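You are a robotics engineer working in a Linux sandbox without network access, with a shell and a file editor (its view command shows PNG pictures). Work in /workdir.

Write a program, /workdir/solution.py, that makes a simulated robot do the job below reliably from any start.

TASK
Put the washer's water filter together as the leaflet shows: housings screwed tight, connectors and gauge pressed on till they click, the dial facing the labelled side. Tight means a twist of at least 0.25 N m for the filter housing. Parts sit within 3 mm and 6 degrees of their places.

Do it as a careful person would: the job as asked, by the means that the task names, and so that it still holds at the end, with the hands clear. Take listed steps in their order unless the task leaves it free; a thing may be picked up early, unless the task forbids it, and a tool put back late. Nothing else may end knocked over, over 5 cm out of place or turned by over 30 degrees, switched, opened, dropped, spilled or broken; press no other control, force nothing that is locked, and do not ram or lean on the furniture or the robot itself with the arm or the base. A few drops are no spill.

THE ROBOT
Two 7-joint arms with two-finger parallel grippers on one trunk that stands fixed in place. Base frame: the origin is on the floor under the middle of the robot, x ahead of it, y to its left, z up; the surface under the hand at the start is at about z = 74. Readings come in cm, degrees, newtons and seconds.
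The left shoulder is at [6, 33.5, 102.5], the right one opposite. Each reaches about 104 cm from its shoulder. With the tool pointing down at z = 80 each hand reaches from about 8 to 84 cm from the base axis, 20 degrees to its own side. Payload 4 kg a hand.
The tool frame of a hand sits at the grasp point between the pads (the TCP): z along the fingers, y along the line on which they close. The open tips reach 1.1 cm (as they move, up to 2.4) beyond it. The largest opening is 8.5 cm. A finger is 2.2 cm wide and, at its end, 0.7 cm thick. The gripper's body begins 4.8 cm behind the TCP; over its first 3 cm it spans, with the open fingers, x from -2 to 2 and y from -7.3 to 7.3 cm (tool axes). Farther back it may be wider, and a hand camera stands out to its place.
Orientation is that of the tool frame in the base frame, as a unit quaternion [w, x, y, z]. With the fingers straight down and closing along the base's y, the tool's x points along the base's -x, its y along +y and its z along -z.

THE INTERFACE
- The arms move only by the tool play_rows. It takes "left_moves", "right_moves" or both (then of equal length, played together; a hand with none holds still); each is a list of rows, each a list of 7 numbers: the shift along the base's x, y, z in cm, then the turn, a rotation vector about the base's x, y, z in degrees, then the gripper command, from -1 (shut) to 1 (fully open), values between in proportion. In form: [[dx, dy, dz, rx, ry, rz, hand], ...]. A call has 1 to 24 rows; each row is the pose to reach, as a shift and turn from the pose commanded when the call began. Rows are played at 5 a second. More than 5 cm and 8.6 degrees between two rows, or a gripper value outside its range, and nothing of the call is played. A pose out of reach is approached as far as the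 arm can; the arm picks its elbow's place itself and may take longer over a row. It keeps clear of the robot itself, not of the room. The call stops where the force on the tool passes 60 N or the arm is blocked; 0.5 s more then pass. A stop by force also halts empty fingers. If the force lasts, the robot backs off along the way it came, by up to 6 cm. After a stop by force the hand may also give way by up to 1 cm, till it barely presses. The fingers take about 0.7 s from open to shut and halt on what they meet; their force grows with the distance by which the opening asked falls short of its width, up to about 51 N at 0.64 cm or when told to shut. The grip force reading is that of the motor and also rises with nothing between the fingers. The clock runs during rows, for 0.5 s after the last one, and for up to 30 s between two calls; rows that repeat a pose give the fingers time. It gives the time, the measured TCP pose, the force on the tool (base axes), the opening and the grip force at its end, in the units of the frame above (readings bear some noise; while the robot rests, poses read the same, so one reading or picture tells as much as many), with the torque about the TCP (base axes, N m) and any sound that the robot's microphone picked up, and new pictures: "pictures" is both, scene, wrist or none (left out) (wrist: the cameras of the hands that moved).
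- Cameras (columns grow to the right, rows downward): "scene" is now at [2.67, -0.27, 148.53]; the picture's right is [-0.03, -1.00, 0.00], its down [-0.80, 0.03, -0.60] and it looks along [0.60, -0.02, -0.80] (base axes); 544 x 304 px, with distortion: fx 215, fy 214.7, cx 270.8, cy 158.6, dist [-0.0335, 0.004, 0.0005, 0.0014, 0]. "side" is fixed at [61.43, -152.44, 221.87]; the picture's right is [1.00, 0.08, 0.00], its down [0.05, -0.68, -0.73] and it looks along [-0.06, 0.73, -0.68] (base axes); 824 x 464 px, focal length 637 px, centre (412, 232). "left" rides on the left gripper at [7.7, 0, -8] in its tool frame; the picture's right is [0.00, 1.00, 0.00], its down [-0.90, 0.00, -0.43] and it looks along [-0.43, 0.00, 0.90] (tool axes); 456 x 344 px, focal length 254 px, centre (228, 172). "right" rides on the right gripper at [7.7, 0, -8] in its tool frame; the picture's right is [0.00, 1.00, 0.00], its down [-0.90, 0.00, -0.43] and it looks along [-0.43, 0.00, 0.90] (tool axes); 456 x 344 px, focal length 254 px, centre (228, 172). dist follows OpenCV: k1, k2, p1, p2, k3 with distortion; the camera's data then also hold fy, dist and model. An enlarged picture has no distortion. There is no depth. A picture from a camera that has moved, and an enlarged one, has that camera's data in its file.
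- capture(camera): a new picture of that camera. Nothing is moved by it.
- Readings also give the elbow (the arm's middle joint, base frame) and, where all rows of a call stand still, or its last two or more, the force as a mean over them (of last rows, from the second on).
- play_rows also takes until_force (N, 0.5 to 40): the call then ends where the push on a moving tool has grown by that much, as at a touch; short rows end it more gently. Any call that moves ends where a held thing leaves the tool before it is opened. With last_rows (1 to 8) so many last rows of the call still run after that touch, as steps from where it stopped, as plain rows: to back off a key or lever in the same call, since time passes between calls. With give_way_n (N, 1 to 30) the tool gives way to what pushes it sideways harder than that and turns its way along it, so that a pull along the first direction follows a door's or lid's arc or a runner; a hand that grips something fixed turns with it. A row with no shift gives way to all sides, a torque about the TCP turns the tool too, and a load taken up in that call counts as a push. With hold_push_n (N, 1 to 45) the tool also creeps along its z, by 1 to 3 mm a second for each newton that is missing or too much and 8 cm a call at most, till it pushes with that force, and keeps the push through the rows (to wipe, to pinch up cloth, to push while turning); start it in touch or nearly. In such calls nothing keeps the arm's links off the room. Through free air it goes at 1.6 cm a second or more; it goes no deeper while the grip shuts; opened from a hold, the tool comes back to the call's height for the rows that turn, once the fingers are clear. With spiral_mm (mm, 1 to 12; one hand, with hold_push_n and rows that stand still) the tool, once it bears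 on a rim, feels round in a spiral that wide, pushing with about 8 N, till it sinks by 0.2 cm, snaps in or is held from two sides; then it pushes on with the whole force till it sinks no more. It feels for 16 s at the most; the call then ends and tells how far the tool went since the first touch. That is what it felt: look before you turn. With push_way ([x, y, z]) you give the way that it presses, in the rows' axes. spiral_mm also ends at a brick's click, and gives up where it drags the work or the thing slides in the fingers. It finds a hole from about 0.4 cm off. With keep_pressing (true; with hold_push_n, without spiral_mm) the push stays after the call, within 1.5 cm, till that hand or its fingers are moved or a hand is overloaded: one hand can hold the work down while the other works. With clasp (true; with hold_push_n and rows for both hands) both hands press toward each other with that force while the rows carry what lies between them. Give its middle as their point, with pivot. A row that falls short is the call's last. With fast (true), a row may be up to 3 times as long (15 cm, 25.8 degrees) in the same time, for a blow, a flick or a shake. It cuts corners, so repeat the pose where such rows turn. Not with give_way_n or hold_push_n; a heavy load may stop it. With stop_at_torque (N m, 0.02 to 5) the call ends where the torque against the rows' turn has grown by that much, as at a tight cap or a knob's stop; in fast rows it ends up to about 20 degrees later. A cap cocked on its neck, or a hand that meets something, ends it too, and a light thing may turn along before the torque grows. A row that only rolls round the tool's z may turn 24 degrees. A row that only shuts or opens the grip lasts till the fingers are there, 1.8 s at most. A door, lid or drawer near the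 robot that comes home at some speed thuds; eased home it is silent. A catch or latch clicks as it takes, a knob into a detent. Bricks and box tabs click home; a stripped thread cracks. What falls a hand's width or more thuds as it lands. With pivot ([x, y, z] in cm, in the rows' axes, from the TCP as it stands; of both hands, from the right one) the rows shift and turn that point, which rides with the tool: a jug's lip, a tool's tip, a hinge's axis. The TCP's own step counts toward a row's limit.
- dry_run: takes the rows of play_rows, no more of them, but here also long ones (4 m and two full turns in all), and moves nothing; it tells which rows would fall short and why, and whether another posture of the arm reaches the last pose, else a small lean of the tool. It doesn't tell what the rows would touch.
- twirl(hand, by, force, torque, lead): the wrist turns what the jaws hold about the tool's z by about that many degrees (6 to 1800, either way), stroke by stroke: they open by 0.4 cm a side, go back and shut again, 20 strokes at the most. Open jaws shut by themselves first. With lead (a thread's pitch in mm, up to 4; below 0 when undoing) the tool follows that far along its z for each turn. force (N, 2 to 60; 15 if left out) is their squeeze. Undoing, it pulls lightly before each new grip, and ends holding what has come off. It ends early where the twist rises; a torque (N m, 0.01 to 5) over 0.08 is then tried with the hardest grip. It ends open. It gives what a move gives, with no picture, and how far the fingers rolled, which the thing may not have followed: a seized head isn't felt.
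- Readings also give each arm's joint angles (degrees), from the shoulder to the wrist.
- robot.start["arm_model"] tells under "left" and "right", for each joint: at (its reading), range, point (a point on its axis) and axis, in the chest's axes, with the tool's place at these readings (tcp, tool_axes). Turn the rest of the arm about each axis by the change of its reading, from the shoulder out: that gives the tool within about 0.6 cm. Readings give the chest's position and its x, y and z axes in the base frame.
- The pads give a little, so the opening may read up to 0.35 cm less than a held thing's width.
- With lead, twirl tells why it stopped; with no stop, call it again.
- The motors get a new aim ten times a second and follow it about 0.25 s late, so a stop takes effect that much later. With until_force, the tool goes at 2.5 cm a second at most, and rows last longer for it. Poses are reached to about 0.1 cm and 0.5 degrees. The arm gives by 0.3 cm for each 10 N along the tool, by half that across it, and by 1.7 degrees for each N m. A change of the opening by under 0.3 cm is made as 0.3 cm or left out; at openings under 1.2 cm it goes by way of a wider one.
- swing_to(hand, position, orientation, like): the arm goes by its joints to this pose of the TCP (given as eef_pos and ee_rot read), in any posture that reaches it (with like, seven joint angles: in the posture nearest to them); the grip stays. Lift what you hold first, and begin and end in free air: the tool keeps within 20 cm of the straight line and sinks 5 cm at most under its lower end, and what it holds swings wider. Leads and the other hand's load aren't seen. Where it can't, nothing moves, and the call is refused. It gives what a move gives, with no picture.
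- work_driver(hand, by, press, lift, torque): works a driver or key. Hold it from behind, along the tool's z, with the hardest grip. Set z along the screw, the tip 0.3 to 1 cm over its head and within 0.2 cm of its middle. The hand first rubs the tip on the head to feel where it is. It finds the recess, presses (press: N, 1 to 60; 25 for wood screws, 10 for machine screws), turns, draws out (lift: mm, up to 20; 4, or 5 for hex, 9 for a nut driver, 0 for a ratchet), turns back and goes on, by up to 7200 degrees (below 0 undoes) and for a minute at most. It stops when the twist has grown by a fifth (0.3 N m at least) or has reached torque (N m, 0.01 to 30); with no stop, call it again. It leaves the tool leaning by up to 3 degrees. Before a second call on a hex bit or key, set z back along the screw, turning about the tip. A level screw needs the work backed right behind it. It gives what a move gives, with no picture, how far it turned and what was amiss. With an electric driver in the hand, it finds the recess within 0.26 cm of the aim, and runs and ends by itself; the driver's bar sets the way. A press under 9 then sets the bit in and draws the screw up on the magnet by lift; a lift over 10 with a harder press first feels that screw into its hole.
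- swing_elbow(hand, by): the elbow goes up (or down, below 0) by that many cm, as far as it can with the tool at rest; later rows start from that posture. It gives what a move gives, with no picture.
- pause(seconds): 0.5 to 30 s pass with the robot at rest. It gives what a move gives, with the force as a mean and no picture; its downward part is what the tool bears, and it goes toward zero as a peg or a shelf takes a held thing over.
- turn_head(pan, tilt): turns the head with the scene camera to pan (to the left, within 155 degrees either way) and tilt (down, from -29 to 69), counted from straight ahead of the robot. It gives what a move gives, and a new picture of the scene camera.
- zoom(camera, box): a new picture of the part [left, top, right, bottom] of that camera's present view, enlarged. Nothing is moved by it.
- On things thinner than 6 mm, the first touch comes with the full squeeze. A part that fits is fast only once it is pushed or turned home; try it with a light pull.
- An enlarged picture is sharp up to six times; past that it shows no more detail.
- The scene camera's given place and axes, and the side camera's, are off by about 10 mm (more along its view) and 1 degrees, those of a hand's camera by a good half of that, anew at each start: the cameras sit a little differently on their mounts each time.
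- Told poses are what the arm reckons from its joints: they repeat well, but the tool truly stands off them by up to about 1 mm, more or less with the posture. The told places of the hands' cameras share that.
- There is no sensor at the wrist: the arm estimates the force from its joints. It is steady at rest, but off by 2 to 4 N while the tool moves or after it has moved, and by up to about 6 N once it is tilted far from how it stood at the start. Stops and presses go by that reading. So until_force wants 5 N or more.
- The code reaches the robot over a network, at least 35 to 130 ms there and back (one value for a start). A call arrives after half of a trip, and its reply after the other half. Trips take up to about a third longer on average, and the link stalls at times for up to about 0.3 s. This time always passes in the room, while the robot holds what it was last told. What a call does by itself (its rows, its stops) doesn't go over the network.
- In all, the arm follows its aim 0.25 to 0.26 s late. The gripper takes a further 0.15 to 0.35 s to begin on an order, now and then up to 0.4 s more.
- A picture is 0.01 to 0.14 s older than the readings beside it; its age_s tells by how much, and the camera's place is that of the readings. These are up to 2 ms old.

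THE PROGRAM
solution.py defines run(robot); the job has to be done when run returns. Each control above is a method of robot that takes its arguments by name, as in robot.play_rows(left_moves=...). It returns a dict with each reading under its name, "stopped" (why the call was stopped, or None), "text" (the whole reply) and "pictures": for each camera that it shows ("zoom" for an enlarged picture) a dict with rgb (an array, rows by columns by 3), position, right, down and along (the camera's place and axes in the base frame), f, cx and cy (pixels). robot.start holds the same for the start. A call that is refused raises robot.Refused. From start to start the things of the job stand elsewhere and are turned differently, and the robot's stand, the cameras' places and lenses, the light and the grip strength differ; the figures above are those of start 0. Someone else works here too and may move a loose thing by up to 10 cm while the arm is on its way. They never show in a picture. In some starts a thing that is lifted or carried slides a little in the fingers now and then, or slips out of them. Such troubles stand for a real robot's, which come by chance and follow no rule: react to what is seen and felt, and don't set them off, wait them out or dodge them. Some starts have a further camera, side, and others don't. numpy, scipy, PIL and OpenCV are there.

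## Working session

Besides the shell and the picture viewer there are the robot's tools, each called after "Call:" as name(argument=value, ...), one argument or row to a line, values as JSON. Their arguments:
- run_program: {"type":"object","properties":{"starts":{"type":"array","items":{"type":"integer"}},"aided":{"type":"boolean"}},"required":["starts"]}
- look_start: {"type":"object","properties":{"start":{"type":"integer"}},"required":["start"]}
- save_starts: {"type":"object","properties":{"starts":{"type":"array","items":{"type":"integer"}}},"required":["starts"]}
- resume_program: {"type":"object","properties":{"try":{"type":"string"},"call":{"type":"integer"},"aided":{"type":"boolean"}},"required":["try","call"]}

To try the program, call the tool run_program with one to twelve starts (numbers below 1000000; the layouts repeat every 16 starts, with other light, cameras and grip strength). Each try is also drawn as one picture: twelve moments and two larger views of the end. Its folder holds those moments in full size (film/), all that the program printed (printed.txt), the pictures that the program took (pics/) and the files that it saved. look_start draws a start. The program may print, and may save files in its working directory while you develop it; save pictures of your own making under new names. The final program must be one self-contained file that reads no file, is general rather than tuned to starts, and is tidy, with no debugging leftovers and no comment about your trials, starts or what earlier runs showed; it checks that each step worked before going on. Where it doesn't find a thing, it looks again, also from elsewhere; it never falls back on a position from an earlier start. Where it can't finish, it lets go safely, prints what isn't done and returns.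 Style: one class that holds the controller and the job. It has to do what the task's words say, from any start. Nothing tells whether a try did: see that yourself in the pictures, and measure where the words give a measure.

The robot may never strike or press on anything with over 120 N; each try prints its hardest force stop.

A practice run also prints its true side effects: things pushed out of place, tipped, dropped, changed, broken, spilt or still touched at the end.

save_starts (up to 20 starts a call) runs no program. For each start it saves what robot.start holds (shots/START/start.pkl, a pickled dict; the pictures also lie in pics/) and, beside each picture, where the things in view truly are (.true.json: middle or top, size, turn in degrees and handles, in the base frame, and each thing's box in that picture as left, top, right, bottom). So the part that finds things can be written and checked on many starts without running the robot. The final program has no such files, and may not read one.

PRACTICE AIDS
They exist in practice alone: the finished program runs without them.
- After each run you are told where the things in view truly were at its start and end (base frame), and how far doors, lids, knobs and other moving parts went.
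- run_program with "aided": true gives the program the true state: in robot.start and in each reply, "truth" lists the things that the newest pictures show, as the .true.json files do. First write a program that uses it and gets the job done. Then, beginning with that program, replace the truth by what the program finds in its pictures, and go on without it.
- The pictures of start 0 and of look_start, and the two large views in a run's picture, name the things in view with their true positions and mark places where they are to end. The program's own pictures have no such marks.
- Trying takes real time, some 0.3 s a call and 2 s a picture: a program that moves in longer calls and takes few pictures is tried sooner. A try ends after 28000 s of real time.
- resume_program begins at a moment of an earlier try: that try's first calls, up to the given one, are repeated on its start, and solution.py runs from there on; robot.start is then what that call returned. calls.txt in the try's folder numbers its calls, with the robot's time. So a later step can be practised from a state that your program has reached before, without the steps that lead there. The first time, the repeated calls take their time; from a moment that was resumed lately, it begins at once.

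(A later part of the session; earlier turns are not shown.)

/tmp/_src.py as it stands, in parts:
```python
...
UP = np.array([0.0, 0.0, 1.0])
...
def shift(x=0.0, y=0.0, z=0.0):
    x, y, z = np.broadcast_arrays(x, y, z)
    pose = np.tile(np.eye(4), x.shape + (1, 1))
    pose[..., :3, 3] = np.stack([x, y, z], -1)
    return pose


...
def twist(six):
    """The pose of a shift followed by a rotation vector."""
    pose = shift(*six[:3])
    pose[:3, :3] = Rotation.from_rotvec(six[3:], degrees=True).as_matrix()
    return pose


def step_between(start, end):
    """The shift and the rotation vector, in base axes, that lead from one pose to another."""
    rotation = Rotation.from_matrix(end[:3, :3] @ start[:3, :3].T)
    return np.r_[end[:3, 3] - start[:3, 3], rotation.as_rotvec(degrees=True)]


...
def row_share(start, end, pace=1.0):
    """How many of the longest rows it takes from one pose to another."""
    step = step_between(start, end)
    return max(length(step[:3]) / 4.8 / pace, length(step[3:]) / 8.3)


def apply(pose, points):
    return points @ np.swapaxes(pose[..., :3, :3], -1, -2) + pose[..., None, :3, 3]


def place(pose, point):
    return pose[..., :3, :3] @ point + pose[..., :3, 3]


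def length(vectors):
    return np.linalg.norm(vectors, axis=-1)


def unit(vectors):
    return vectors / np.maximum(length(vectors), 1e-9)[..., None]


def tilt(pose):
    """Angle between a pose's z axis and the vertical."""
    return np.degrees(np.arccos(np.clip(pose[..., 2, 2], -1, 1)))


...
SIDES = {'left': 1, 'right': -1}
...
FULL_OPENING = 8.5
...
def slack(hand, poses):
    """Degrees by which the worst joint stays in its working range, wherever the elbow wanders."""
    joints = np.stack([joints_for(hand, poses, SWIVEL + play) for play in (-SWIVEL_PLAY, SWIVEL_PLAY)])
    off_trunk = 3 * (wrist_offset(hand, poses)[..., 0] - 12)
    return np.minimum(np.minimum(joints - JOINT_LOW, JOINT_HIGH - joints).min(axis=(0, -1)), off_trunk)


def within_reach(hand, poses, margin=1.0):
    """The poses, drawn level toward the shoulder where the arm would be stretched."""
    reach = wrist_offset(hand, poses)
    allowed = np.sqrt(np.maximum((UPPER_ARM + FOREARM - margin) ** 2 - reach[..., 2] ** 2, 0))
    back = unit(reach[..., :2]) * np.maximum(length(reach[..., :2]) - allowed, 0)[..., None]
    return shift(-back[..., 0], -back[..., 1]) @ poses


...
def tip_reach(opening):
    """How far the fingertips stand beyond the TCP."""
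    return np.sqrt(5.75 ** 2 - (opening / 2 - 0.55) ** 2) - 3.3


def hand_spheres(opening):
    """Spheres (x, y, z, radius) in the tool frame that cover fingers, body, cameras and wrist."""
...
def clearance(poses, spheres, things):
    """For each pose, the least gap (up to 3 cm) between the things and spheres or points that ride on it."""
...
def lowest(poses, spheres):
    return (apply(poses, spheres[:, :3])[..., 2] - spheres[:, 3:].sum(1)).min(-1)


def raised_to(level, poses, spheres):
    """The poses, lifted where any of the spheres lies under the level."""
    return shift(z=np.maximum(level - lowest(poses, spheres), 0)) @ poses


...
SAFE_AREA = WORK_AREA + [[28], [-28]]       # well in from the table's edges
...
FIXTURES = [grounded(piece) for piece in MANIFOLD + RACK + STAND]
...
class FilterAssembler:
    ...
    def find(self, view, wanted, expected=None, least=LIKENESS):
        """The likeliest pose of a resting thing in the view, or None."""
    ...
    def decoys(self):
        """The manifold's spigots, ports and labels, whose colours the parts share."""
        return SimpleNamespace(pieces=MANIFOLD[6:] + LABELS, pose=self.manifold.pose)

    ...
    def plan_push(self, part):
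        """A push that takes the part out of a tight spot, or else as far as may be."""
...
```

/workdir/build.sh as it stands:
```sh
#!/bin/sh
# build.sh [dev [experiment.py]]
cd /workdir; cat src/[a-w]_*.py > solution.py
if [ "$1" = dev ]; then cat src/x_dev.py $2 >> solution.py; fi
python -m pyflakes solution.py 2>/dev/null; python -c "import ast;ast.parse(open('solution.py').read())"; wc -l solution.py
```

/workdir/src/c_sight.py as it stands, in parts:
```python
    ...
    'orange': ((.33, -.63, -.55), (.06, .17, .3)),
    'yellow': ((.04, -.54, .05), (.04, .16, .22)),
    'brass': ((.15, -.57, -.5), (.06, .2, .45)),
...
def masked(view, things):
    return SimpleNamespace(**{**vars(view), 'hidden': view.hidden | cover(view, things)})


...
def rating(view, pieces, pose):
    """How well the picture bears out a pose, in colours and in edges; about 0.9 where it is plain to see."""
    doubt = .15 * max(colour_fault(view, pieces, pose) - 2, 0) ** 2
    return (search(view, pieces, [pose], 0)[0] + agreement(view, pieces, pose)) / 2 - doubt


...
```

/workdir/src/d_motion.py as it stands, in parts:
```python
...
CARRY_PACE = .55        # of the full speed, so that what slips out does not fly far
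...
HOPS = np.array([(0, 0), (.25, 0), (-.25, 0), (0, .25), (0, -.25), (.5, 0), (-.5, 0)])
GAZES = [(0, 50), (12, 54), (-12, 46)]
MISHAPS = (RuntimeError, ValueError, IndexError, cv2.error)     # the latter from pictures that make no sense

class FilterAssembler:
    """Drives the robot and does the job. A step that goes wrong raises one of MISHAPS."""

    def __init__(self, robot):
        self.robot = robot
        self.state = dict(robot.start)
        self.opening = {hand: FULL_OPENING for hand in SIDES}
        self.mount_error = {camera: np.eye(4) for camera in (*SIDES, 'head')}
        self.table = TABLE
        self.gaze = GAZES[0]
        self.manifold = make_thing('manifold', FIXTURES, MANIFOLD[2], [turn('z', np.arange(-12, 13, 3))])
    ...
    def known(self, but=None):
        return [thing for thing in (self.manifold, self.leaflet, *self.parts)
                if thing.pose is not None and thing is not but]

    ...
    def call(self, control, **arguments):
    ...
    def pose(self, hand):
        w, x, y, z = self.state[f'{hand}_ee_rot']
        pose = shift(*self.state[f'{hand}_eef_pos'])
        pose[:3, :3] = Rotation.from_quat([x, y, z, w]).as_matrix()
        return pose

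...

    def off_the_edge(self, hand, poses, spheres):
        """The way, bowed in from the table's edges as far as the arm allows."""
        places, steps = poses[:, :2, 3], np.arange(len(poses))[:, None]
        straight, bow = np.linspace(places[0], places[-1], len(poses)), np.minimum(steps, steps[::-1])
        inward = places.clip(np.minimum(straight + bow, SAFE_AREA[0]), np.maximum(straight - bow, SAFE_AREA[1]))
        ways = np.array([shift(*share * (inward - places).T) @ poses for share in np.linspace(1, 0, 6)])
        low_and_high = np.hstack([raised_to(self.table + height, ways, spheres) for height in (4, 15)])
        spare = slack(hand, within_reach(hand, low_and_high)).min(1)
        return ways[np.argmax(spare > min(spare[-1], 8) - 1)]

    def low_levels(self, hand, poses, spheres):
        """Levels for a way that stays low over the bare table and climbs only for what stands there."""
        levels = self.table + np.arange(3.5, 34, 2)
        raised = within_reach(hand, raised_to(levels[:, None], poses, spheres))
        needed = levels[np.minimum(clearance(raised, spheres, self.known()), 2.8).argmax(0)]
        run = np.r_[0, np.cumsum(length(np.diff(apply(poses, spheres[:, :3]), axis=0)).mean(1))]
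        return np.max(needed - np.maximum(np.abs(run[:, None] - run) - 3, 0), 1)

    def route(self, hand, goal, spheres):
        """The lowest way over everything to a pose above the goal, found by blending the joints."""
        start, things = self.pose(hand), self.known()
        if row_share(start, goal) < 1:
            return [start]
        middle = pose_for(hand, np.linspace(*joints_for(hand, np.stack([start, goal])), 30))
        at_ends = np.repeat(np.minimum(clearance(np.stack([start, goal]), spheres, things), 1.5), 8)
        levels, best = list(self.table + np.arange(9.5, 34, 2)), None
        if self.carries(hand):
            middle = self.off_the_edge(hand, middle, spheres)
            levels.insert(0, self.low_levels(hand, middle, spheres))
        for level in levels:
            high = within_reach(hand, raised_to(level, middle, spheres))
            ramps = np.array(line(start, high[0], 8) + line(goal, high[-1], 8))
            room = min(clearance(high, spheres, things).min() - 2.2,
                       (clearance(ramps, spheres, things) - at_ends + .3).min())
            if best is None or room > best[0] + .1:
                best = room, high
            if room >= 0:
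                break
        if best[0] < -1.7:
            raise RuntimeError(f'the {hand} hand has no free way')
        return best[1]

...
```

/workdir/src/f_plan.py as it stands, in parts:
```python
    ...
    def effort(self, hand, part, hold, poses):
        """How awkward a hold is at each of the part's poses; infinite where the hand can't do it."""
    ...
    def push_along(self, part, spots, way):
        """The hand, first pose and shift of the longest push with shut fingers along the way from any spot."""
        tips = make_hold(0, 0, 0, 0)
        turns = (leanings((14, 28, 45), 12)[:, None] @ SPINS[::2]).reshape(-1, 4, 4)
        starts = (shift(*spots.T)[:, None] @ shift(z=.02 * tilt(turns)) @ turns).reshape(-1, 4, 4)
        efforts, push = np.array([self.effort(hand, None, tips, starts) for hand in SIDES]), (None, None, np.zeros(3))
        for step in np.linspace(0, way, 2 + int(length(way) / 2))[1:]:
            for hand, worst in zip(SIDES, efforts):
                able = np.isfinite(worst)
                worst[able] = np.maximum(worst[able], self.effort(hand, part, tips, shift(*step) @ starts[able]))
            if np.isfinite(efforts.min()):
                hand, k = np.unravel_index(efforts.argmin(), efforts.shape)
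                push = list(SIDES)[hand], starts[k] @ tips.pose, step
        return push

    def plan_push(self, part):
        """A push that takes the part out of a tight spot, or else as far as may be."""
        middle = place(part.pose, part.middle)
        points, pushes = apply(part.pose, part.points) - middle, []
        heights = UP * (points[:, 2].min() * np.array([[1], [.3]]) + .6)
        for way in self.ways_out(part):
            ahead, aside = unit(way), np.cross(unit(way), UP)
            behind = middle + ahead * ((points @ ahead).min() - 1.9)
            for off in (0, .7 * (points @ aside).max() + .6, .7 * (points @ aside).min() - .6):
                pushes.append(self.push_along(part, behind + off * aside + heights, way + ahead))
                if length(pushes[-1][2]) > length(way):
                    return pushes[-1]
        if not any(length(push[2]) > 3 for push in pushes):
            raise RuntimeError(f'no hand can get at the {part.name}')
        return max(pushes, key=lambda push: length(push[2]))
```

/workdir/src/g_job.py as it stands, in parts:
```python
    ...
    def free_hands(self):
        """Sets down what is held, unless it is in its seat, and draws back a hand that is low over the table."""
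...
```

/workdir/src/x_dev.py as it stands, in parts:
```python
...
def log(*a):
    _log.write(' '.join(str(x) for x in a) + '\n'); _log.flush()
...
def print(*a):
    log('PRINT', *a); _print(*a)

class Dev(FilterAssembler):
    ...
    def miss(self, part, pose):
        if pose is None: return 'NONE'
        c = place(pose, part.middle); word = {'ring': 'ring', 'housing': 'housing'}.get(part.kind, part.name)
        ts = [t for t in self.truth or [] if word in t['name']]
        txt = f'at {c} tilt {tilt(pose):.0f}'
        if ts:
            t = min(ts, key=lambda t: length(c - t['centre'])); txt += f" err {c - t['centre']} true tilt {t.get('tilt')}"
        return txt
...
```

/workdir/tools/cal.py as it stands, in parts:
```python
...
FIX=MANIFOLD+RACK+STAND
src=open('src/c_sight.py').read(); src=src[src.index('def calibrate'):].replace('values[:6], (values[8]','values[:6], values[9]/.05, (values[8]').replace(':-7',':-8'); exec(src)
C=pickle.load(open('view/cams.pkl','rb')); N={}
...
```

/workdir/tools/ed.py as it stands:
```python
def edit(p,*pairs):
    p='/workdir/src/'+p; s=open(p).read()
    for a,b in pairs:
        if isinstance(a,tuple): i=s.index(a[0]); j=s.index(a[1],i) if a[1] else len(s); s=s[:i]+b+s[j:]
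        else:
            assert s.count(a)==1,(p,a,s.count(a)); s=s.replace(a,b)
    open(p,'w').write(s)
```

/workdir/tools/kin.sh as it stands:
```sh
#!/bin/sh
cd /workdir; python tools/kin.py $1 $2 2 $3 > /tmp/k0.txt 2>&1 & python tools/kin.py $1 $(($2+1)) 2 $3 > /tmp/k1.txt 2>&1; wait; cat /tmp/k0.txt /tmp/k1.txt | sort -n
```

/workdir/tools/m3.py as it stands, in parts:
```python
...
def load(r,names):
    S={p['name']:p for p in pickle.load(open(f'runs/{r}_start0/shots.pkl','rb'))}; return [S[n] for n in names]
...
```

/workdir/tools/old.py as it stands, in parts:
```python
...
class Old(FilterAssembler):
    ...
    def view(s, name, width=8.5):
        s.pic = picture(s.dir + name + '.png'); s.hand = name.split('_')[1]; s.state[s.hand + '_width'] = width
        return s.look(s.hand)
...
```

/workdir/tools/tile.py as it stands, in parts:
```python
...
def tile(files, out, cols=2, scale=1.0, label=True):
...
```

```bash
cd /workdir && cat tools/ed.py | head -20; python - <<'EOF'
exec(open('tools/ed.py').read())
edit('d_motion.py',
(("    def off_the_edge(", "    def low_levels("), '''    def over_bare_table(self, hand, poses, spheres):
        """The load's way, bowed off the fixtures and the table's edges as far as the arm allows."""
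        low, high = (within_reach(hand, shift(*BOWS.T) @ raised_to(self.table + height, poses, spheres)[:, None])
                     for height in (4, 15))
        spots = place(low @ np.linalg.inv(self.load.pose), self.load.part.middle)[..., :2]
        room = clearance(shift(spots[..., 0], spots[..., 1], self.table), ROOM_TO_FALL, self.known())
        spare = np.minimum(slack(hand, low), slack(hand, high))
        risks = 4 - np.maximum(room, -1) + length(spots - spots.clip(*SAFE_AREA)) / 4 + np.maximum(12 - spare, 0) ** 2
        return shift(*safest_bows(spots, risks).T) @ poses

'''),
("middle = self.off_the_edge(hand, middle, spheres)", "middle = self.over_bare_table(hand, middle, spheres)"))
edit('f_plan.py',
('''        efforts, push = np.array([self.effort(hand, None, tips, starts) for hand in SIDES]), (None, None, np.zeros(3))
''', '''        onward = shift(*np.outer(unit(way), (2.4, 3, 3.6)))[:, None] @ starts @ tips.pose
        starts = starts[clearance(onward, hand_spheres(0), [part]).min(0) < -min(part.half_sides.min() / 2, .35)]
        efforts, push = np.array([self.effort(hand, None, tips, starts) for hand in SIDES]), (None, None, np.zeros(3))
'''),
("if np.isfinite(efforts.min()):\n                hand, k", "if np.isfinite(efforts).any():\n                hand, k"),
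("heights = UP * (points[:, 2].min() * np.array([[1], [.3]]) + .6)", "heights = np.outer(points[:, 2].min() * np.array([1, .3, 1]) + (.5, .6, .15), UP)"))
EOF
grep -n "^GAP\|^# ---.* job\|^def raised_to\|^MISHAPS" src/*.py
```

```text
def edit(p,*pairs):
    p='/workdir/src/'+p; s=open(p).read()
    for a,b in pairs:
        if isinstance(a,tuple): i=s.index(a[0]); j=s.index(a[1],i) if a[1] else len(s); s=s[:i]+b+s[j:]
        else:
            assert s.count(a)==1,(p,a,s.count(a)); s=s.replace(a,b)
    open(p,'w').write(s)
src/a_geo.py:261:def raised_to(level, poses, spheres):
src/d_motion.py:3:# -------------------------------------------------------------------------------------- job
src/d_motion.py:5:GAP = .45               # between each open finger and the part
src/d_motion.py:14:MISHAPS = (RuntimeError, ValueError, IndexError, cv2.error)     # the latter from pictures that make no sense
```

```bash
cd /workdir && python - <<'EOF'
exec(open('tools/ed.py').read())
edit('d_motion.py',
("GAZES = [", '''BOWS = np.mgrid[-30:31:3, -30:31:3].reshape(2, -1).T        # level shifts of a load from its direct way
ROOM_TO_FALL = np.array([(0, 0, 1, 3), (0, 0, 10, 5)])
GAZES = ['''),
("\n\nclass FilterAssembler:", '''

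def safest_bows(spots, risks):
    """A smooth run of BOWS that begins and ends with none, from each step's place and risk for each bow."""
    totals, runs = np.where(length(BOWS) > 0, np.inf, 0), BOWS[:, None]
    leaps = np.where(length(BOWS[:, None] - BOWS) > 7, np.inf, 0)
    for before, here, risk in zip(spots, spots[1:], risks[1:]):
        costs = totals + leaps + np.hypot(length(here[:, None] - before), 1) * risk[:, None]
        totals, runs = costs.min(1), np.hstack([runs[costs.argmin(1)], BOWS[:, None]])
    bows = gaussian_filter1d(runs[length(BOWS).argmin()].astype(float), 1.2, axis=0, mode='constant')
    bows[[0, -1]] = 0
    return bows


class FilterAssembler:'''))
EOF
cat > tools/trips.py <<'EOF'
import sys
exec(open('/workdir/tools/old.py').read())
ims = []
for k in sys.argv[1:]:
    M, trips = __import__('pickle').load(open(f'/tmp/trips{k}.pkl', 'rb')); im = np.full((340, 520, 3), 235, np.uint8)
    px = lambda p: np.round(np.c_[(65 - p[:, 1]) * 4, (M[0, 3] + 50 - p[:, 0]) * 4]).astype(np.int32)
    for piece in FIXTURES: cv2.fillConvexPoly(im, cv2.convexHull(px(apply(M, piece.corners))), (170, 170, 170))
    for kind, tr in trips:
        c = dict(ring=(255, 0, 0), cartridge=(255, 140, 0), housing=(0, 150, 150), strainer=(150, 0, 200), connector=(0, 0, 255), gauge=(0, 0, 0))[kind]
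        cv2.polylines(im, [px(np.array(tr))], False, c, 1, cv2.LINE_AA); cv2.circle(im, tuple(px(np.array(tr))[0].tolist()), 3, c)
    ims.append(im)
tile(ims, '/tmp/o.png', 2)
EOF
tools/kin.sh known 0 16; python tools/trips.py 0 2 4 6 9 11
```

```text
0 carries 19 rows 483 over 166 edge 24.3 h 6.5 gap 1.7 slack [19, 21] [] 39s
1 carries 18 rows 485 over 150 edge 23.6 h 6.4 gap 1.4 slack [20, 22] [] 33s
2 carries 22 rows 578 over 171 edge 40.4 h 6.4 gap 1.7 slack [12, 19] [] 54s
3 carries 21 rows 495 over 163 edge 24.1 h 6.3 gap 1.7 slack [20, 22] [] 50s
4 carries 22 rows 555 over 172 edge 39.2 h 6.7 gap 1.7 slack [17, 19] [] 57s
5 carries 19 rows 494 over 162 edge 26.3 h 6.4 gap 1.4 slack [14, 19] [] 39s
6 carries 19 rows 469 over 154 edge 32.0 h 6.6 gap 1.7 slack [17, 18] [] 39s
7 carries 20 rows 498 over 154 edge 35.3 h 6.3 gap 1.7 slack [12, 14] [] 42s
8 carries 21 rows 507 over 154 edge 33.0 h 6.4 gap 1.7 slack [17, 18] [] 56s
9 carries 19 rows 497 over 167 edge 29.4 h 6.7 gap 1.7 slack [16, 20] [] 42s
10 carries 19 rows 484 over 152 edge 35.5 h 6.6 gap 0.7 slack [21, 21] [] 41s
11 carries 19 rows 535 over 154 edge 38.9 h 6.6 gap 1.7 slack [19, 19] [] 39s
12 carries 19 rows 547 over 155 edge 32.7 h 6.4 gap 1.4 slack [11, 14] [] 41s
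```

View /tmp/o.png

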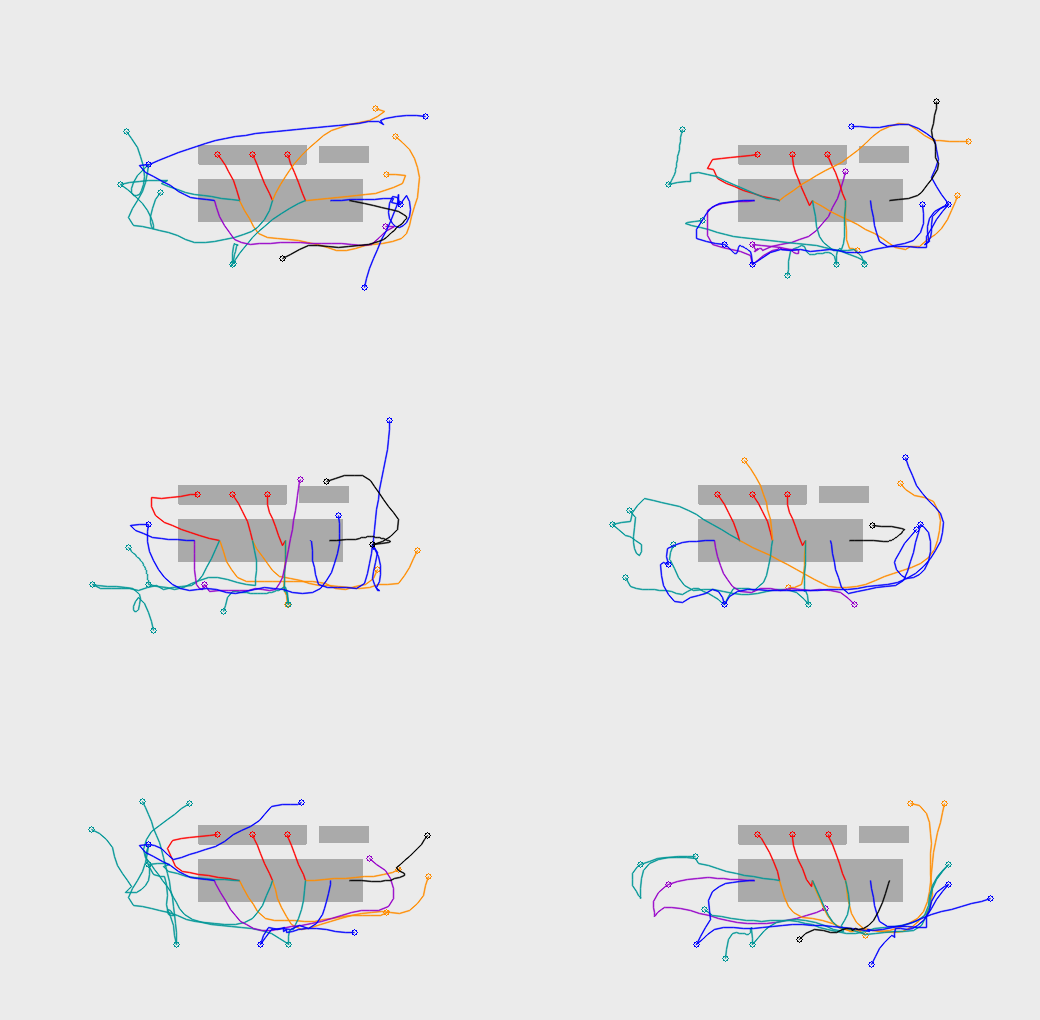

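```bash
cd /workdir && python - <<'EOF'
exec(open('tools/ed.py').read())
edit('d_motion.py',
('''def safest_bows(spots, risks):
    """A smooth run of BOWS that begins and ends with none, from each step's place and risk for each bow."""''',
'''def safest_bows(spots, risks, dwell):
    """A smooth run of BOWS that begins and ends with none, from each step's place and risk for each bow.

    A step that only turns the load counts as a way of the length dwell.
    """'''),
("np.hypot(length(here[:, None] - before), 1)", "np.hypot(length(here[:, None] - before), dwell)"),
("        return shift(*safest_bows(spots, risks).T) @ poses", "        dwell = .3 + length(step_between(poses[0], poses[1])[3:]) / 8\n        return shift(*safest_bows(spots, risks, dwell).T) @ poses"))
edit('c_sight.py', ("'yellow': ((.04, -.54, .05), (.04, .16, .22))", "'yellow': ((.04, -.52, -.08), (.04, .17, .33))"))
EOF
cat > exp/ab.py <<'EOF'

import zlib
class Dev(Dev):
    target = None; variant = 'new'
    def off_the_edge(self, hand, poses, spheres):
        places, steps = poses[:, :2, 3], np.arange(len(poses))[:, None]
        straight, bow = np.linspace(places[0], places[-1], len(poses)), np.minimum(steps, steps[::-1])
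        inward = places.clip(np.minimum(straight + bow, SAFE_AREA[0]), np.maximum(straight - bow, SAFE_AREA[1]))
        ways = np.array([shift(*share * (inward - places).T) @ poses for share in np.linspace(1, 0, 6)])
        low_and_high = np.hstack([raised_to(self.table + height, ways, spheres) for height in (4, 15)])
        spare = slack(hand, within_reach(hand, low_and_high)).min(1)
        return ways[np.argmax(spare > min(spare[-1], 8) - 1)]
    def over_bare_table(self, *a):
        return self.off_the_edge(*a) if self.variant == 'old' else super().over_bare_table(*a)
    def pick(self, *a):
        global CARRY_PACE
        self.variant = str(self.rng.choice(['old', 'new', 'slow'])); CARRY_PACE = .28 if self.variant == 'slow' else .55
        return super().pick(*a)
    def move(self, hand, *way):
        if self.load and len(way) > 20 and self.load.part.kind not in ('ring', 'gauge') and self.drops < 4 and self.rng.random() < .7:
            run = np.cumsum([row_share(a, b, CARRY_PACE) for a, b in zip((self.pose(hand), *way), way)])
            k = min(np.searchsorted(run, self.rng.uniform(3.5, run[-1] + 1)), len(way) - 1)
            self.target = way[k]; self.rows = run[-1]; way = way[:k + 1]
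        try: super().move(hand, *way)
        finally: self.target = None
    def play(self, hand, steps, **options):
        if self.target is not None and len(steps) > 3 and length(step_between(self.pose(hand), self.target) - steps[-1]) < .05:
            wide = min(1, 2 * (self.load.hold.width + 1.5) / FULL_OPENING - 1); T = self.pose(hand)
            rows = [[*map(float, s), float(-1 if i < len(steps) - 3 else wide)] for i, s in enumerate(steps)]
            load, self.load = self.load, None; self.drops += 1
            P = shift(*T[:3, 3]) @ twist(steps[-3]) @ shift(*-T[:3, 3]) @ T @ np.linalg.inv(load.pose); c = place(P, load.part.middle)
            over = clearance(shift(*c[:2], self.table + .5), np.zeros((1, 4)), [self.manifold]) < 2.5
            self.call('play_rows', **{f'{hand}_moves': rows}, pictures='none')
            log('DROP', self.variant, load.part.kind, f'{c[0]:.1f} {c[1]:.1f} {lowest(P, load.part.points) - self.table:.1f} {tilt(P):.0f} {int(over)} {5 * length((steps[-3] - steps[-4])[:3]):.0f} {self.rows:.0f}')
            raise RuntimeError('.')
        return super().play(hand, steps, **options)
    def take_up_again(self, part):
        self.troubles = 0; super().take_up_again(part)
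    def work_on(self, part, only_aside=False):
        self.drops = 0; part.vain_searches = 2
        try: super().work_on(part, only_aside)
        except RuntimeError: log('GIVEN UP', part.name, self.miss(part, part.pose)); self.free_hands()
    def run(self):
        global _print
        _print = lambda *a: None
        self.rng = np.random.default_rng(zlib.crc32(self.robot.start['pictures']['scene']['rgb'].tobytes())); super().run()
EOF
cat > /tmp/a.py <<'EOF'
exec(open('/workdir/tools/old.py').read())
j = Old('039_start158', (61, 2), 9); st = j.parts[9]
for name, w in (('428_right', 0), ('433_right', 8.5), ('454_left', 8.5), ('458_left', 8.5), ('481_right', 8.5), ('485_right', 8.5), ('419_left', 8.5)):
    v = masked(j.view(name, w), [j.decoys(), *j.parts[:9]]); P = j.find(v, st)
    print(name, None if P is None else (place(P, st.middle), round(rating(v, st.pieces, P), 2)))
st.pose = P; j.leaflet.pose = shift(84.74, -.25, 74)
hand, start, way = j.plan_push(st)
print(hand, 'tip', place(start, (0, 0, tip_reach(0))), 'way', way, 'axes', start[:3, :3].T.round(2).tolist())
EOF
python /tmp/a.py; tools/kin.sh known 0 6; ./build.sh dev exp/ab.py
```

```text
428_right (array([66.77, -4.93, 74.69]), np.float64(0.76))
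433_right (array([66.86, -5.03, 74.69]), np.float64(0.75))
454_left (array([66.57, -4.87, 74.69]), np.float64(0.69))
458_left (array([66.83, -4.84, 74.69]), np.float64(0.68))
481_right (array([66.89, -4.97, 74.69]), np.float64(0.56))
485_right (array([66.87, -4.92, 74.69]), np.float64(0.61))
419_left (array([66.81, -4.84, 74.69]), np.float64(0.67))
right tip [66.81 -1.34 75.05] way [  0.01 -21.     0.  ] axes [[0.53, 0.82, 0.23], [0.82, -0.41, -0.41], [-0.23, 0.41, -0.88]]
0 carries 19 rows 468 over 175 edge 22.8 h 6.6 gap 1.7 slack [19, 20] [] 39s
1 carries 18 rows 473 over 159 edge 22.3 h 6.3 gap 1.4 slack [15, 22] [] 33s
2 carries 22 rows 566 over 169 edge 39.8 h 6.4 gap 1.7 slack [12, 19] [] 55s
3 carries 21 rows 490 over 179 edge 22.9 h 6.5 gap 1.7 slack [20, 22] [] 51s
4 carries 22 rows 542 over 172 edge 37.8 h 6.8 gap 1.7 slack [17, 20] [] 53s
5 carries 19 rows 496 over 170 edge 26.4 h 6.4 gap 1.4 slack [14, 19] [] 39s
1809 solution.py
```

Call:
run_program(
  starts=[0,1,2,3,4,5,7,8,11,12,14,15],
  aided=true,
)

```text
start 0: the program ran to its end; ended at 2270 s after 1384 calls; force stops 0; side effects: ut filter bowl0 was dropped, not set down; ut filter bowl1 was dropped, not set down; picture: runs/041_start0/film.png
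truly, at the start (base frame, cm): sealing ring middle [67.5, 10.7, 75.4], turned -90.0 degrees; sediment cartridge middle [72.0, -33.7, 78.0], turned 159.0 degrees; sealing ring middle [67.5, 2.0, 75.4], turned -90.0 degrees; carbon cartridge middle [78.9, -28.6, 78.0], turned -29.0 degrees; sealing ring middle [67.5, -6.7, 75.4], turned -90.0 degrees; resin cartridge middle [62.5, -31.5, 78.0], turned -56.0 degrees; mesh strainer middle [49.5, -31.3, 75.6], turned 34.0 degrees; filter housing middle [40.3, 6.8, 76.8], turned 65.0 degrees; filter housing middle [58.2, 25.2, 76.8], turned -79.0 degrees; filter housing middle [73.2, 33.5, 76.8], turned 87.0 degrees; inlet connector middle [77.0, -41.1, 75.4], turned 151.0 degrees; outlet connector middle [34.4, -26.0, 75.4], turned -124.0 degrees; pressure gauge middle [41.5, -5.4, 75.0], turned 3.0 degrees; leaflet middle [86.5, -1.4, 87.3], turned -79.0 degrees
truly, at the end (base frame, cm): sealing ring middle [56.0, 5.2, 76.9], turned -82.0 degrees; sediment cartridge middle [56.0, 5.2, 82.3], turned -169.0 degrees; sealing ring middle [56.0, -2.9, 76.9], turned -65.0 degrees; carbon cartridge middle [56.0, -3.0, 82.3], turned 153.0 degrees; sealing ring middle [56.1, -11.2, 76.9], turned -56.0 degrees; resin cartridge middle [56.0, -11.2, 82.3], turned -91.0 degrees; mesh strainer middle [56.0, 11.6, 79.1], turned 140.0 degrees; filter housing middle [56.0, -11.2, 82.0], turned 149.0 degrees; filter housing middle [56.0, -3.0, 82.0], turned -51.0 degrees; filter housing middle [56.0, 5.2, 82.0], turned -26.0 degrees; inlet connector middle [56.0, 11.6, 80.5], turned -94.0 degrees; outlet connector middle [56.0, -17.6, 80.5], turned -67.0 degrees; pressure gauge middle [56.0, -22.2, 80.1], turned -90.0 degrees

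start 1: the program ran to its end; ended at 4894 s after 2261 calls; force stops 0; side effects: ut filter bowl2 on the floor; ut filter outlet on the floor; picture: runs/041_start1/film.png
truly, at the start (base frame, cm): sealing ring middle [67.5, 20.7, 75.4], turned -90.0 degrees; sediment cartridge middle [42.6, -33.0, 78.0], turned 127.0 degrees; sealing ring middle [67.5, 12.0, 75.4], turned -90.0 degrees; carbon cartridge middle [53.5, -21.5, 78.0], turned 104.0 degrees; sealing ring middle [67.5, 3.3, 75.4], turned -90.0 degrees; resin cartridge middle [66.1, -22.1, 78.0], turned -103.0 degrees; mesh strainer middle [61.5, -38.1, 75.6], turned -144.0 degrees; filter housing middle [40.5, 23.7, 76.8], turned 35.0 degrees; filter housing middle [47.5, 40.7, 76.8], turned 19.0 degrees; filter housing middle [69.5, 47.7, 76.8], turned -111.0 degrees; inlet connector middle [82.2, -13.3, 75.4], turned 175.0 degrees; outlet connector middle [53.2, -30.6, 75.4], turned -85.0 degrees; pressure gauge middle [35.8, -16.1, 75.0], turned -163.0 degrees
truly, at the end (base frame, cm): sealing ring middle [56.0, 15.3, 76.9], turned -106.0 degrees; sediment cartridge middle [56.0, 15.2, 82.3], turned 102.0 degrees; sealing ring middle [56.0, 6.9, 76.9], turned -78.0 degrees; carbon cartridge middle [14.3, 13.4, 6.4], turned -165.0 degrees; sealing ring middle [56.1, -1.1, 76.9], turned -88.0 degrees; resin cartridge middle [56.0, -1.2, 82.3], turned -61.0 degrees; mesh strainer middle [56.0, 21.6, 79.1], turned -126.0 degrees; filter housing middle [56.0, 7.0, 82.0], turned 127.0 degrees; filter housing middle [56.0, 15.2, 82.0], turned 54.0 degrees; filter housing middle [19.1, 39.3, 2.8], turned 37.0 degrees; inlet connector middle [56.1, 21.6, 80.5], turned 24.0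 degrees; outlet connector middle [11.2, -120.0, 1.4], turned -84.0 degrees; pressure gauge middle [56.0, -12.2, 80.2], turned 150.0 degrees

start 2: the program ran to its end; ended at 2801 s after 1609 calls; force stops 0; side effects: ut filter bowl1 on the floor; picture: runs/041_start2/film.png
truly, at the start (base frame, cm): sealing ring middle [72.5, 5.7, 75.4], turned -90.0 degrees; sediment cartridge middle [75.7, -46.9, 78.0], turned -50.0 degrees; sealing ring middle [72.5, -3.0, 75.4], turned -90.0 degrees; carbon cartridge middle [62.4, -44.3, 78.0], turned 157.0 degrees; sealing ring middle [72.5, -11.7, 75.4], turned -90.0 degrees; resin cartridge middle [48.6, -19.3, 78.0], turned -104.0 degrees; mesh strainer middle [68.2, -16.2, 74.7], turned 91.0 degrees; filter housing middle [56.1, 19.5, 76.8], turned 128.0 degrees; filter housing middle [42.4, -1.8, 76.8], turned -65.0 degrees; filter housing middle [78.9, 24.6, 76.8], turned 150.0 degrees; inlet connector middle [59.9, -35.5, 75.4], turned 86.0 degrees; outlet connector middle [79.5, -17.6, 75.4], turned 86.0 degrees; pressure gauge middle [85.6, -38.9, 75.0], turned -75.0 degrees
truly, at the end (base frame, cm): sediment cartridge middle [61.0, 0.2, 82.3], turned -46.0 degrees; carbon cartridge middle [61.0, -7.9, 82.3], turned 169.0 degrees; sealing ring middle [61.1, -16.3, 76.9], turned -44.0 degrees; resin cartridge middle [61.0, -16.2, 82.3], turned -126.0 degrees; filter housing middle [61.0, -8.0, 82.0], turned -31.0 degrees; filter housing middle [61.0, 0.2, 82.0], turned 35.0 degrees; inlet connector middle [61.1, 6.6, 80.5], turned -112.0 degrees; outlet connector middle [61.0, -22.6, 80.5], turned 51.0 degrees; pressure gauge middle [61.0, -27.2, 80.1], turned -89.0 degrees

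start 3: the program ran to its end; ended at 2242 s after 1194 calls; force stops 0; side effects: ut filter resin on the floor; ut filter bowl2 on the floor; ut filter strainer on the floor; picture: runs/041_start3/film.png
truly, at the start (base frame, cm): sealing ring middle [67.5, 15.7, 75.4], turned -90.0 degrees; sediment cartridge middle [69.5, -37.9, 78.0], turned -32.0 degrees; sealing ring middle [67.5, 7.0, 75.4], turned -90.0 degrees; carbon cartridge middle [39.3, -21.3, 78.0], turned 112.0 degrees; sealing ring middle [67.5, -1.7, 75.4], turned -90.0 degrees; resin cartridge middle [48.3, 4.0, 78.0], turned 31.0 degrees; mesh strainer middle [42.1, -2.0, 75.6], turned -156.0 degrees; filter housing middle [70.2, 29.2, 76.8], turned -87.0 degrees; filter housing middle [46.0, 40.9, 76.8], turned -123.0 degrees; filter housing middle [40.6, 20.7, 76.8], turned 24.0 degrees; inlet connector middle [71.1, -15.8, 75.4], turned -2.0 degrees; outlet connector middle [52.7, -26.6, 75.4], turned -154.0 degrees; pressure gauge middle [75.1, 6.4, 75.0], turned 171.0 degrees
truly, at the end (base frame, cm):

start 4: the program ran to its end; ended at 2274 s after 1153 calls; force stops 0; side effects: none; picture: runs/041_start4/film.png
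truly, at the start (base frame, cm): sealing ring middle [72.5, 15.7, 75.4], turned -90.0 degrees; sediment cartridge middle [53.9, -29.3, 78.0], turned -35.0 degrees; sealing ring middle [72.5, 7.0, 75.4], turned -90.0 degrees; carbon cartridge middle [58.6, -39.2, 78.0], turned -122.0 degrees; sealing ring middle [72.5, -1.7, 75.4], turned -90.0 degrees; resin cartridge middle [45.1, -6.9, 78.0], turned 66.0 degrees; mesh strainer middle [76.2, -9.9, 74.7], turned 91.0 degrees; filter housing middle [43.5, 9.1, 76.8], turned 46.0 degrees; filter housing middle [38.9, 26.9, 76.8], turned -124.0 degrees; filter housing middle [59.3, 33.0, 76.8], turned 75.0 degrees; inlet connector middle [67.4, -19.5, 75.4], turned 93.0 degrees; outlet connector middle [90.6, -32.1, 75.4], turned -118.0 degrees; pressure gauge middle [75.5, -16.5, 75.5], turned 77.0 degrees; leaflet middle [89.5, 11.6, 87.3], turned -93.0 degrees
truly, at the end (base frame, cm): sealing ring middle [61.0, 10.2, 76.9], turned -114.0 degrees; sediment cartridge middle [61.0, 10.2, 82.3], turned 35.0 degrees; sealing ring middle [61.0, 2.0, 76.9], turned -124.0 degrees; carbon cartridge middle [61.0, 2.0, 82.3], turned -119.0 degrees; sealing ring middle [61.0, -6.3, 76.9], turned -47.0 degrees; resin cartridge middle [61.0, -6.2, 82.3], turned 134.0 degrees; mesh strainer middle [61.0, 16.6, 79.1], turned -1.0 degrees; filter housing middle [61.0, 2.0, 82.0], turned -146.0 degrees; filter housing middle [61.0, -6.2, 82.0], turned 103.0 degrees; filter housing middle [61.0, 10.2, 82.0], turned -64.0 degrees; inlet connector middle [61.0, 16.6, 80.5], turned 51.0 degrees; outlet connector middle [61.1, -12.6, 80.5], turned 68.0 degrees; pressure gauge middle [61.0, -17.2, 80.1], turned -90.0 degrees

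start 5: the program ran to its end; ended at 1810 s after 996 calls; force stops 0; side effects: ut filter outlet on the floor; picture: runs/041_start5/film.png
truly, at the start (base frame, cm): sealing ring middle [67.5, 20.7, 75.4], turned -90.0 degrees; sediment cartridge middle [42.6, -11.7, 78.0], turned -28.0 degrees; sealing ring middle [67.5, 12.0, 75.4], turned -90.0 degrees; carbon cartridge middle [62.1, -29.6, 78.0], turned -25.0 degrees; sealing ring middle [67.5, 3.3, 75.4], turned -90.0 degrees; resin cartridge middle [59.3, -21.5, 78.0], turned 100.0 degrees; mesh strainer middle [47.3, -6.1, 75.6], turned -65.0 degrees; filter housing middle [39.2, 24.8, 76.8], turned -10.0 degrees; filter housing middle [57.7, 51.5, 76.8], turned 87.0 degrees; filter housing middle [61.6, 38.0, 76.8], turned 106.0 degrees; inlet connector middle [82.5, -18.3, 75.4], turned -145.0 degrees; outlet connector middle [41.7, 3.6, 75.4], turned -90.0 degrees; pressure gauge middle [77.7, -0.2, 75.0], turned -1.0 degrees
truly, at the end (base frame, cm):

start 7: the program ran to its end; ended at 2099 s after 1253 calls; force stops 0; side effects: ut filter bowl2 on the floor; ut filter inlet on the floor; ut filter outlet on the floor; picture: runs/041_start7/film.png
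truly, at the start (base frame, cm): sealing ring middle [67.5, 20.7, 75.4], turned -90.0 degrees; sediment cartridge middle [51.5, -38.7, 78.0], turned 16.0 degrees; sealing ring middle [67.5, 12.0, 75.4], turned -90.0 degrees; carbon cartridge middle [77.1, -24.1, 78.0], turned 87.0 degrees; sealing ring middle [67.5, 3.3, 75.4], turned -90.0 degrees; resin cartridge middle [66.7, -26.3, 78.0], turned 71.0 degrees; mesh strainer middle [71.9, -19.1, 75.6], turned -89.0 degrees; filter housing middle [73.8, 32.3, 76.8], turned -19.0 degrees; filter housing middle [59.1, 37.4, 76.8], turned -168.0 degrees; filter housing middle [34.0, 22.0, 76.8], turned 93.0 degrees; inlet connector middle [39.1, -2.5, 75.4], turned 152.0 degrees; outlet connector middle [58.6, -21.1, 75.4], turned -66.0 degrees; pressure gauge middle [43.8, 5.2, 75.0], turned -107.0 degrees
truly, at the end (base frame, cm): sealing ring middle [55.9, 15.2, 76.9], turned -115.0 degrees; sediment cartridge middle [56.0, 15.2, 82.3], turned 107.0 degrees; sealing ring middle [56.0, 7.1, 76.9], turned -92.0 degrees; carbon cartridge middle [56.0, 7.0, 82.3], turned -157.0 degrees; sealing ring middle [56.1, -1.1, 76.9], turned -91.0 degrees; resin cartridge middle [56.0, -1.2, 82.3], turned -97.0 degrees; mesh strainer middle [56.0, 21.6, 79.1], turned 106.0 degrees; filter housing middle [56.0, 15.2, 82.0], turned 141.0 degrees; filter housing middle [56.0, 7.0, 82.0], turned -30.0 degrees; filter housing middle [32.8, 37.4, 2.8], turned 45.0 degrees; inlet connector middle [35.0, 5.9, 1.4], turned -161.0 degrees; pressure gauge middle [56.0, -12.2, 80.1], turned -90.0 degrees

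start 8: the program ran to its end; ended at 3199 s after 1620 calls; force stops 0; side effects: ut filter bowl1 on the floor; ut filter resin on the floor; picture: runs/041_start8/film.png
truly, at the start (base frame, cm): sealing ring middle [72.5, 15.7, 75.4], turned -90.0 degrees; sediment cartridge middle [75.3, -29.8, 78.0], turned 107.0 degrees; sealing ring middle [72.5, 7.0, 75.4], turned -90.0 degrees; carbon cartridge middle [80.9, 9.0, 78.0], turned -108.0 degrees; sealing ring middle [72.5, -1.7, 75.4], turned -90.0 degrees; resin cartridge middle [49.4, -1.9, 78.0], turned -46.0 degrees; mesh strainer middle [45.1, -18.6, 75.6], turned -22.0 degrees; filter housing middle [68.6, 37.8, 76.8], turned -118.0 degrees; filter housing middle [51.8, 38.8, 76.8], turned 91.0 degrees; filter housing middle [60.2, 26.9, 76.8], turned -173.0 degrees; inlet connector middle [81.7, -31.2, 75.4], turned -91.0 degrees; outlet connector middle [63.7, -34.1, 75.4], turned -119.0 degrees; pressure gauge middle [64.7, -22.9, 75.0], turned -23.0 degrees
truly, at the end (base frame, cm): sealing ring middle [61.0, 10.3, 76.9], turned -120.0 degrees; sediment cartridge middle [61.0, 10.2, 82.3], turned 138.0 degrees; sealing ring middle [61.0, 2.1, 76.9], turned -129.0 degrees; carbon cartridge middle [61.0, 2.0, 82.3], turned -139.0 degrees; sealing ring middle [60.9, -6.2, 76.9], turned -46.0 degrees; resin cartridge middle [41.3, -23.2, 1.9], turned 53.0 degrees; filter housing middle [112.2, 50.7, 76.7], turned 4.0 degrees; filter housing middle [30.7, 56.6, 2.7], turned 49.0 degrees; filter housing middle [61.0, 10.2, 82.0], turned 130.0 degrees; inlet connector middle [61.0, 16.6, 80.5], turned 7.0 degrees; outlet connector middle [61.0, -12.6, 80.5], turned -143.0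 degrees; pressure gauge middle [61.0, -17.2, 80.1], turned -91.0 degrees

start 11: the program ran to its end; ended at 2549 s after 1368 calls; force stops 0; side effects: ut filter outlet on the floor; picture: runs/041_start11/film.png
truly, at the start (base frame, cm): sealing ring middle [67.5, 15.7, 75.4], turned -90.0 degrees; sediment cartridge middle [58.0, -38.6, 78.0], turned 175.0 degrees; sealing ring middle [67.4, 6.7, 75.4], turned -91.0 degrees; carbon cartridge middle [78.2, -29.3, 78.0], turned -14.0 degrees; sealing ring middle [67.5, -1.7, 75.4], turned -90.0 degrees; resin cartridge middle [44.4, -8.6, 78.0], turned -180.0 degrees; mesh strainer middle [68.6, -28.2, 75.6], turned 1.0 degrees; filter housing middle [57.6, 23.3, 76.8], turned -6.0 degrees; filter housing middle [47.3, 33.3, 76.8], turned 49.0 degrees; filter housing middle [44.6, 6.0, 76.8], turned 60.0 degrees; inlet connector middle [41.7, -22.2, 75.4], turned 153.0 degrees; outlet connector middle [39.7, -32.4, 75.4], turned -116.0 degrees; pressure gauge middle [56.8, -23.0, 75.0], turned 80.0 degrees
truly, at the end (base frame, cm): sealing ring middle [56.0, 10.2, 76.9], turned -83.0 degrees; sediment cartridge middle [56.0, 10.2, 82.3], turned 141.0 degrees; sealing ring middle [56.1, 2.1, 76.9], turned -90.0 degrees; carbon cartridge middle [56.0, 2.0, 82.3], turned 104.0 degrees; sealing ring middle [56.1, -6.1, 76.9], turned -88.0 degrees; resin cartridge middle [56.0, -6.1, 82.3], turned 176.0 degrees; mesh strainer middle [56.0, 16.6, 79.1], turned 100.0 degrees; filter housing middle [56.0, 2.0, 82.0], turned -110.0 degrees; filter housing middle [56.0, 10.2, 82.0], turned 171.0 degrees; filter housing middle [56.0, -6.2, 82.0], turned 145.0 degrees; inlet connector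 middle [56.0, 16.6, 80.5], turned -164.0 degrees; outlet connector middle [39.1, -41.4, 1.4], turned -73.0 degrees; pressure gauge middle [56.0, -17.2, 80.1], turned -89.0 degrees

start 12: the program ran to its end; ended at 2083 s after 1242 calls; force stops 0; side effects: ut filter bowl2 on the floor; picture: runs/041_start12/film.png
truly, at the start (base frame, cm): sealing ring middle [67.5, 10.7, 75.4], turned -90.0 degrees; sediment cartridge middle [48.2, -31.5, 78.0], turned 79.0 degrees; sealing ring middle [67.5, 2.0, 75.4], turned -90.0 degrees; carbon cartridge middle [56.9, -41.9, 78.0], turned 167.0 degrees; sealing ring middle [67.5, -6.7, 75.4], turned -90.0 degrees; resin cartridge middle [58.8, -34.5, 78.0], turned -37.0 degrees; mesh strainer middle [61.5, -27.3, 75.6], turned 23.0 degrees; filter housing middle [68.8, 42.3, 76.8], turned -172.0 degrees; filter housing middle [75.1, 17.8, 76.8], turned 79.0 degrees; filter housing middle [75.7, 29.6, 76.8], turned -2.0 degrees; inlet connector middle [75.3, -10.2, 75.4], turned 151.0 degrees; outlet connector middle [42.9, -23.5, 75.4], turned -145.0 degrees; pressure gauge middle [67.2, -41.7, 75.0], turned -67.0 degrees
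truly, at the end (base frame, cm): sediment cartridge middle [56.0, 5.2, 82.3], turned -105.0 degrees; sealing ring middle [56.0, -3.0, 76.9], turned -63.0 degrees; carbon cartridge middle [56.0, -2.9, 82.3], turned 173.0 degrees; sealing ring middle [56.0, -11.2, 76.9], turned -58.0 degrees; resin cartridge middle [56.0, -11.2, 82.3], turned -16.0 degrees; filter housing middle [56.0, 5.2, 82.0], turned 62.0 degrees; filter housing middle [56.0, -3.0, 82.0], turned -142.0 degrees; inlet connector middle [56.0, 11.6, 80.5], turned 58.0 degrees; outlet connector middle [56.0, -17.6, 80.5], turned 75.0 degrees; pressure gauge middle [56.0, -22.2, 80.1], turned -90.0 degrees

start 14: the program ran to its end; ended at 2205 s after 1149 calls; force stops 0; side effects: ut filter carbon on the floor; ut filter outlet on the floor; picture: runs/041_start14/film.png
truly, at the start (base frame, cm): sealing ring middle [72.5, 15.7, 75.4], turned -90.0 degrees; sediment cartridge middle [57.9, -28.2, 78.0], turned -23.0 degrees; sealing ring middle [72.5, 7.0, 75.4], turned -90.0 degrees; carbon cartridge middle [86.5, -32.5, 78.0], turned -65.0 degrees; sealing ring middle [72.5, -1.7, 75.4], turned -90.0 degrees; resin cartridge middle [42.5, -20.1, 78.0], turned -95.0 degrees; mesh strainer middle [63.7, -43.2, 75.6], turned 39.0 degrees; filter housing middle [38.6, 6.5, 76.8], turned -65.0 degrees; filter housing middle [55.6, 26.1, 76.8], turned -160.0 degrees; filter housing middle [85.0, 29.6, 76.8], turned 45.0 degrees; inlet connector middle [60.9, -37.1, 75.4], turned 118.0 degrees; outlet connector middle [50.3, -12.6, 75.4], turned -114.0 degrees; pressure gauge middle [48.1, -3.9, 75.0], turned 70.0 degrees
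truly, at the end (base frame, cm): sealing ring middle [61.0, 10.2, 76.9], turned -99.0 degrees; sediment cartridge middle [61.0, 10.3, 82.3], turned -88.0 degrees; carbon cartridge middle [-10.6, -36.4, 1.9], turned 116.0 degrees; sealing ring middle [61.0, -6.1, 76.9], turned -45.0 degrees; resin cartridge middle [61.0, -6.2, 82.3], turned -37.0 degrees; filter housing middle [61.0, -6.2, 82.0], turned 19.0 degrees; filter housing middle [61.0, 2.0, 82.0], turned 172.0 degrees; filter housing middle [61.0, 10.2, 82.0], turned 40.0 degrees; inlet connector middle [61.0, 16.6, 80.5], turned 134.0 degrees; pressure gauge middle [61.0, -17.2, 80.1], turned -90.0 degrees

start 15: the program ran to its end; ended at 2415 s after 1302 calls; force stops 0; side effects: none; picture: runs/041_start15/film.png
truly, at the start (base frame, cm): sealing ring middle [72.5, 5.7, 75.4], turned -90.0 degrees; sediment cartridge middle [47.3, -21.2, 78.0], turned 47.0 degrees; sealing ring middle [72.5, -3.0, 75.4], turned -90.0 degrees; carbon cartridge middle [80.2, -40.8, 78.0], turned 121.0 degrees; sealing ring middle [72.4, -11.9, 75.4], turned -90.0 degrees; resin cartridge middle [80.1, -32.5, 78.0], turned -124.0 degrees; mesh strainer middle [54.1, -11.2, 74.7], turned -90.0 degrees; filter housing middle [67.2, 21.3, 76.8], turned -112.0 degrees; filter housing middle [41.6, 13.8, 76.8], turned 107.0 degrees; filter housing middle [53.8, 19.0, 76.8], turned 162.0 degrees; inlet connector middle [56.4, -52.5, 75.4], turned -96.0 degrees; outlet connector middle [40.0, -22.9, 75.4], turned 88.0 degrees; pressure gauge middle [46.1, -4.8, 75.0], turned -136.0 degrees
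truly, at the end (base frame, cm): sealing ring middle [61.0, 0.3, 76.9], turned -142.0 degrees; sediment cartridge middle [61.0, 0.2, 82.3], turned 83.0 degrees; sealing ring middle [60.9, -8.0, 76.9], turned -74.0 degrees; carbon cartridge middle [61.0, -7.9, 82.3], turned -178.0 degrees; sealing ring middle [60.9, -16.1, 76.9], turned -68.0 degrees; resin cartridge middle [61.0, -16.2, 82.3], turned 148.0 degrees; mesh strainer middle [61.0, 6.7, 79.1], turned -176.0 degrees; filter housing middle [61.0, 0.2, 82.0], turned -114.0 degrees; filter housing middle [61.0, -16.2, 82.0], turned 94.0 degrees; filter housing middle [61.0, -8.0, 82.0], turned 50.0 degrees; inlet connector middle [61.1, 6.6, 80.5], turned -29.0 degrees; outlet connector middle [61.0, -22.6, 80.5], turned 34.0 degrees; pressure gauge middle [61.0, -27.2, 80.1], turned -90.0 degrees
  return _methods._mean(a, axis=axis, dtype=dtype,
  ret = um.true_divide(
solution.py:518: RuntimeWarning: invalid value encountered in cast
  cv2.fillConvexPoly(labels, np.round(pixels[hull] * 16).astype(np.int32), k + 1, shift=4)
```

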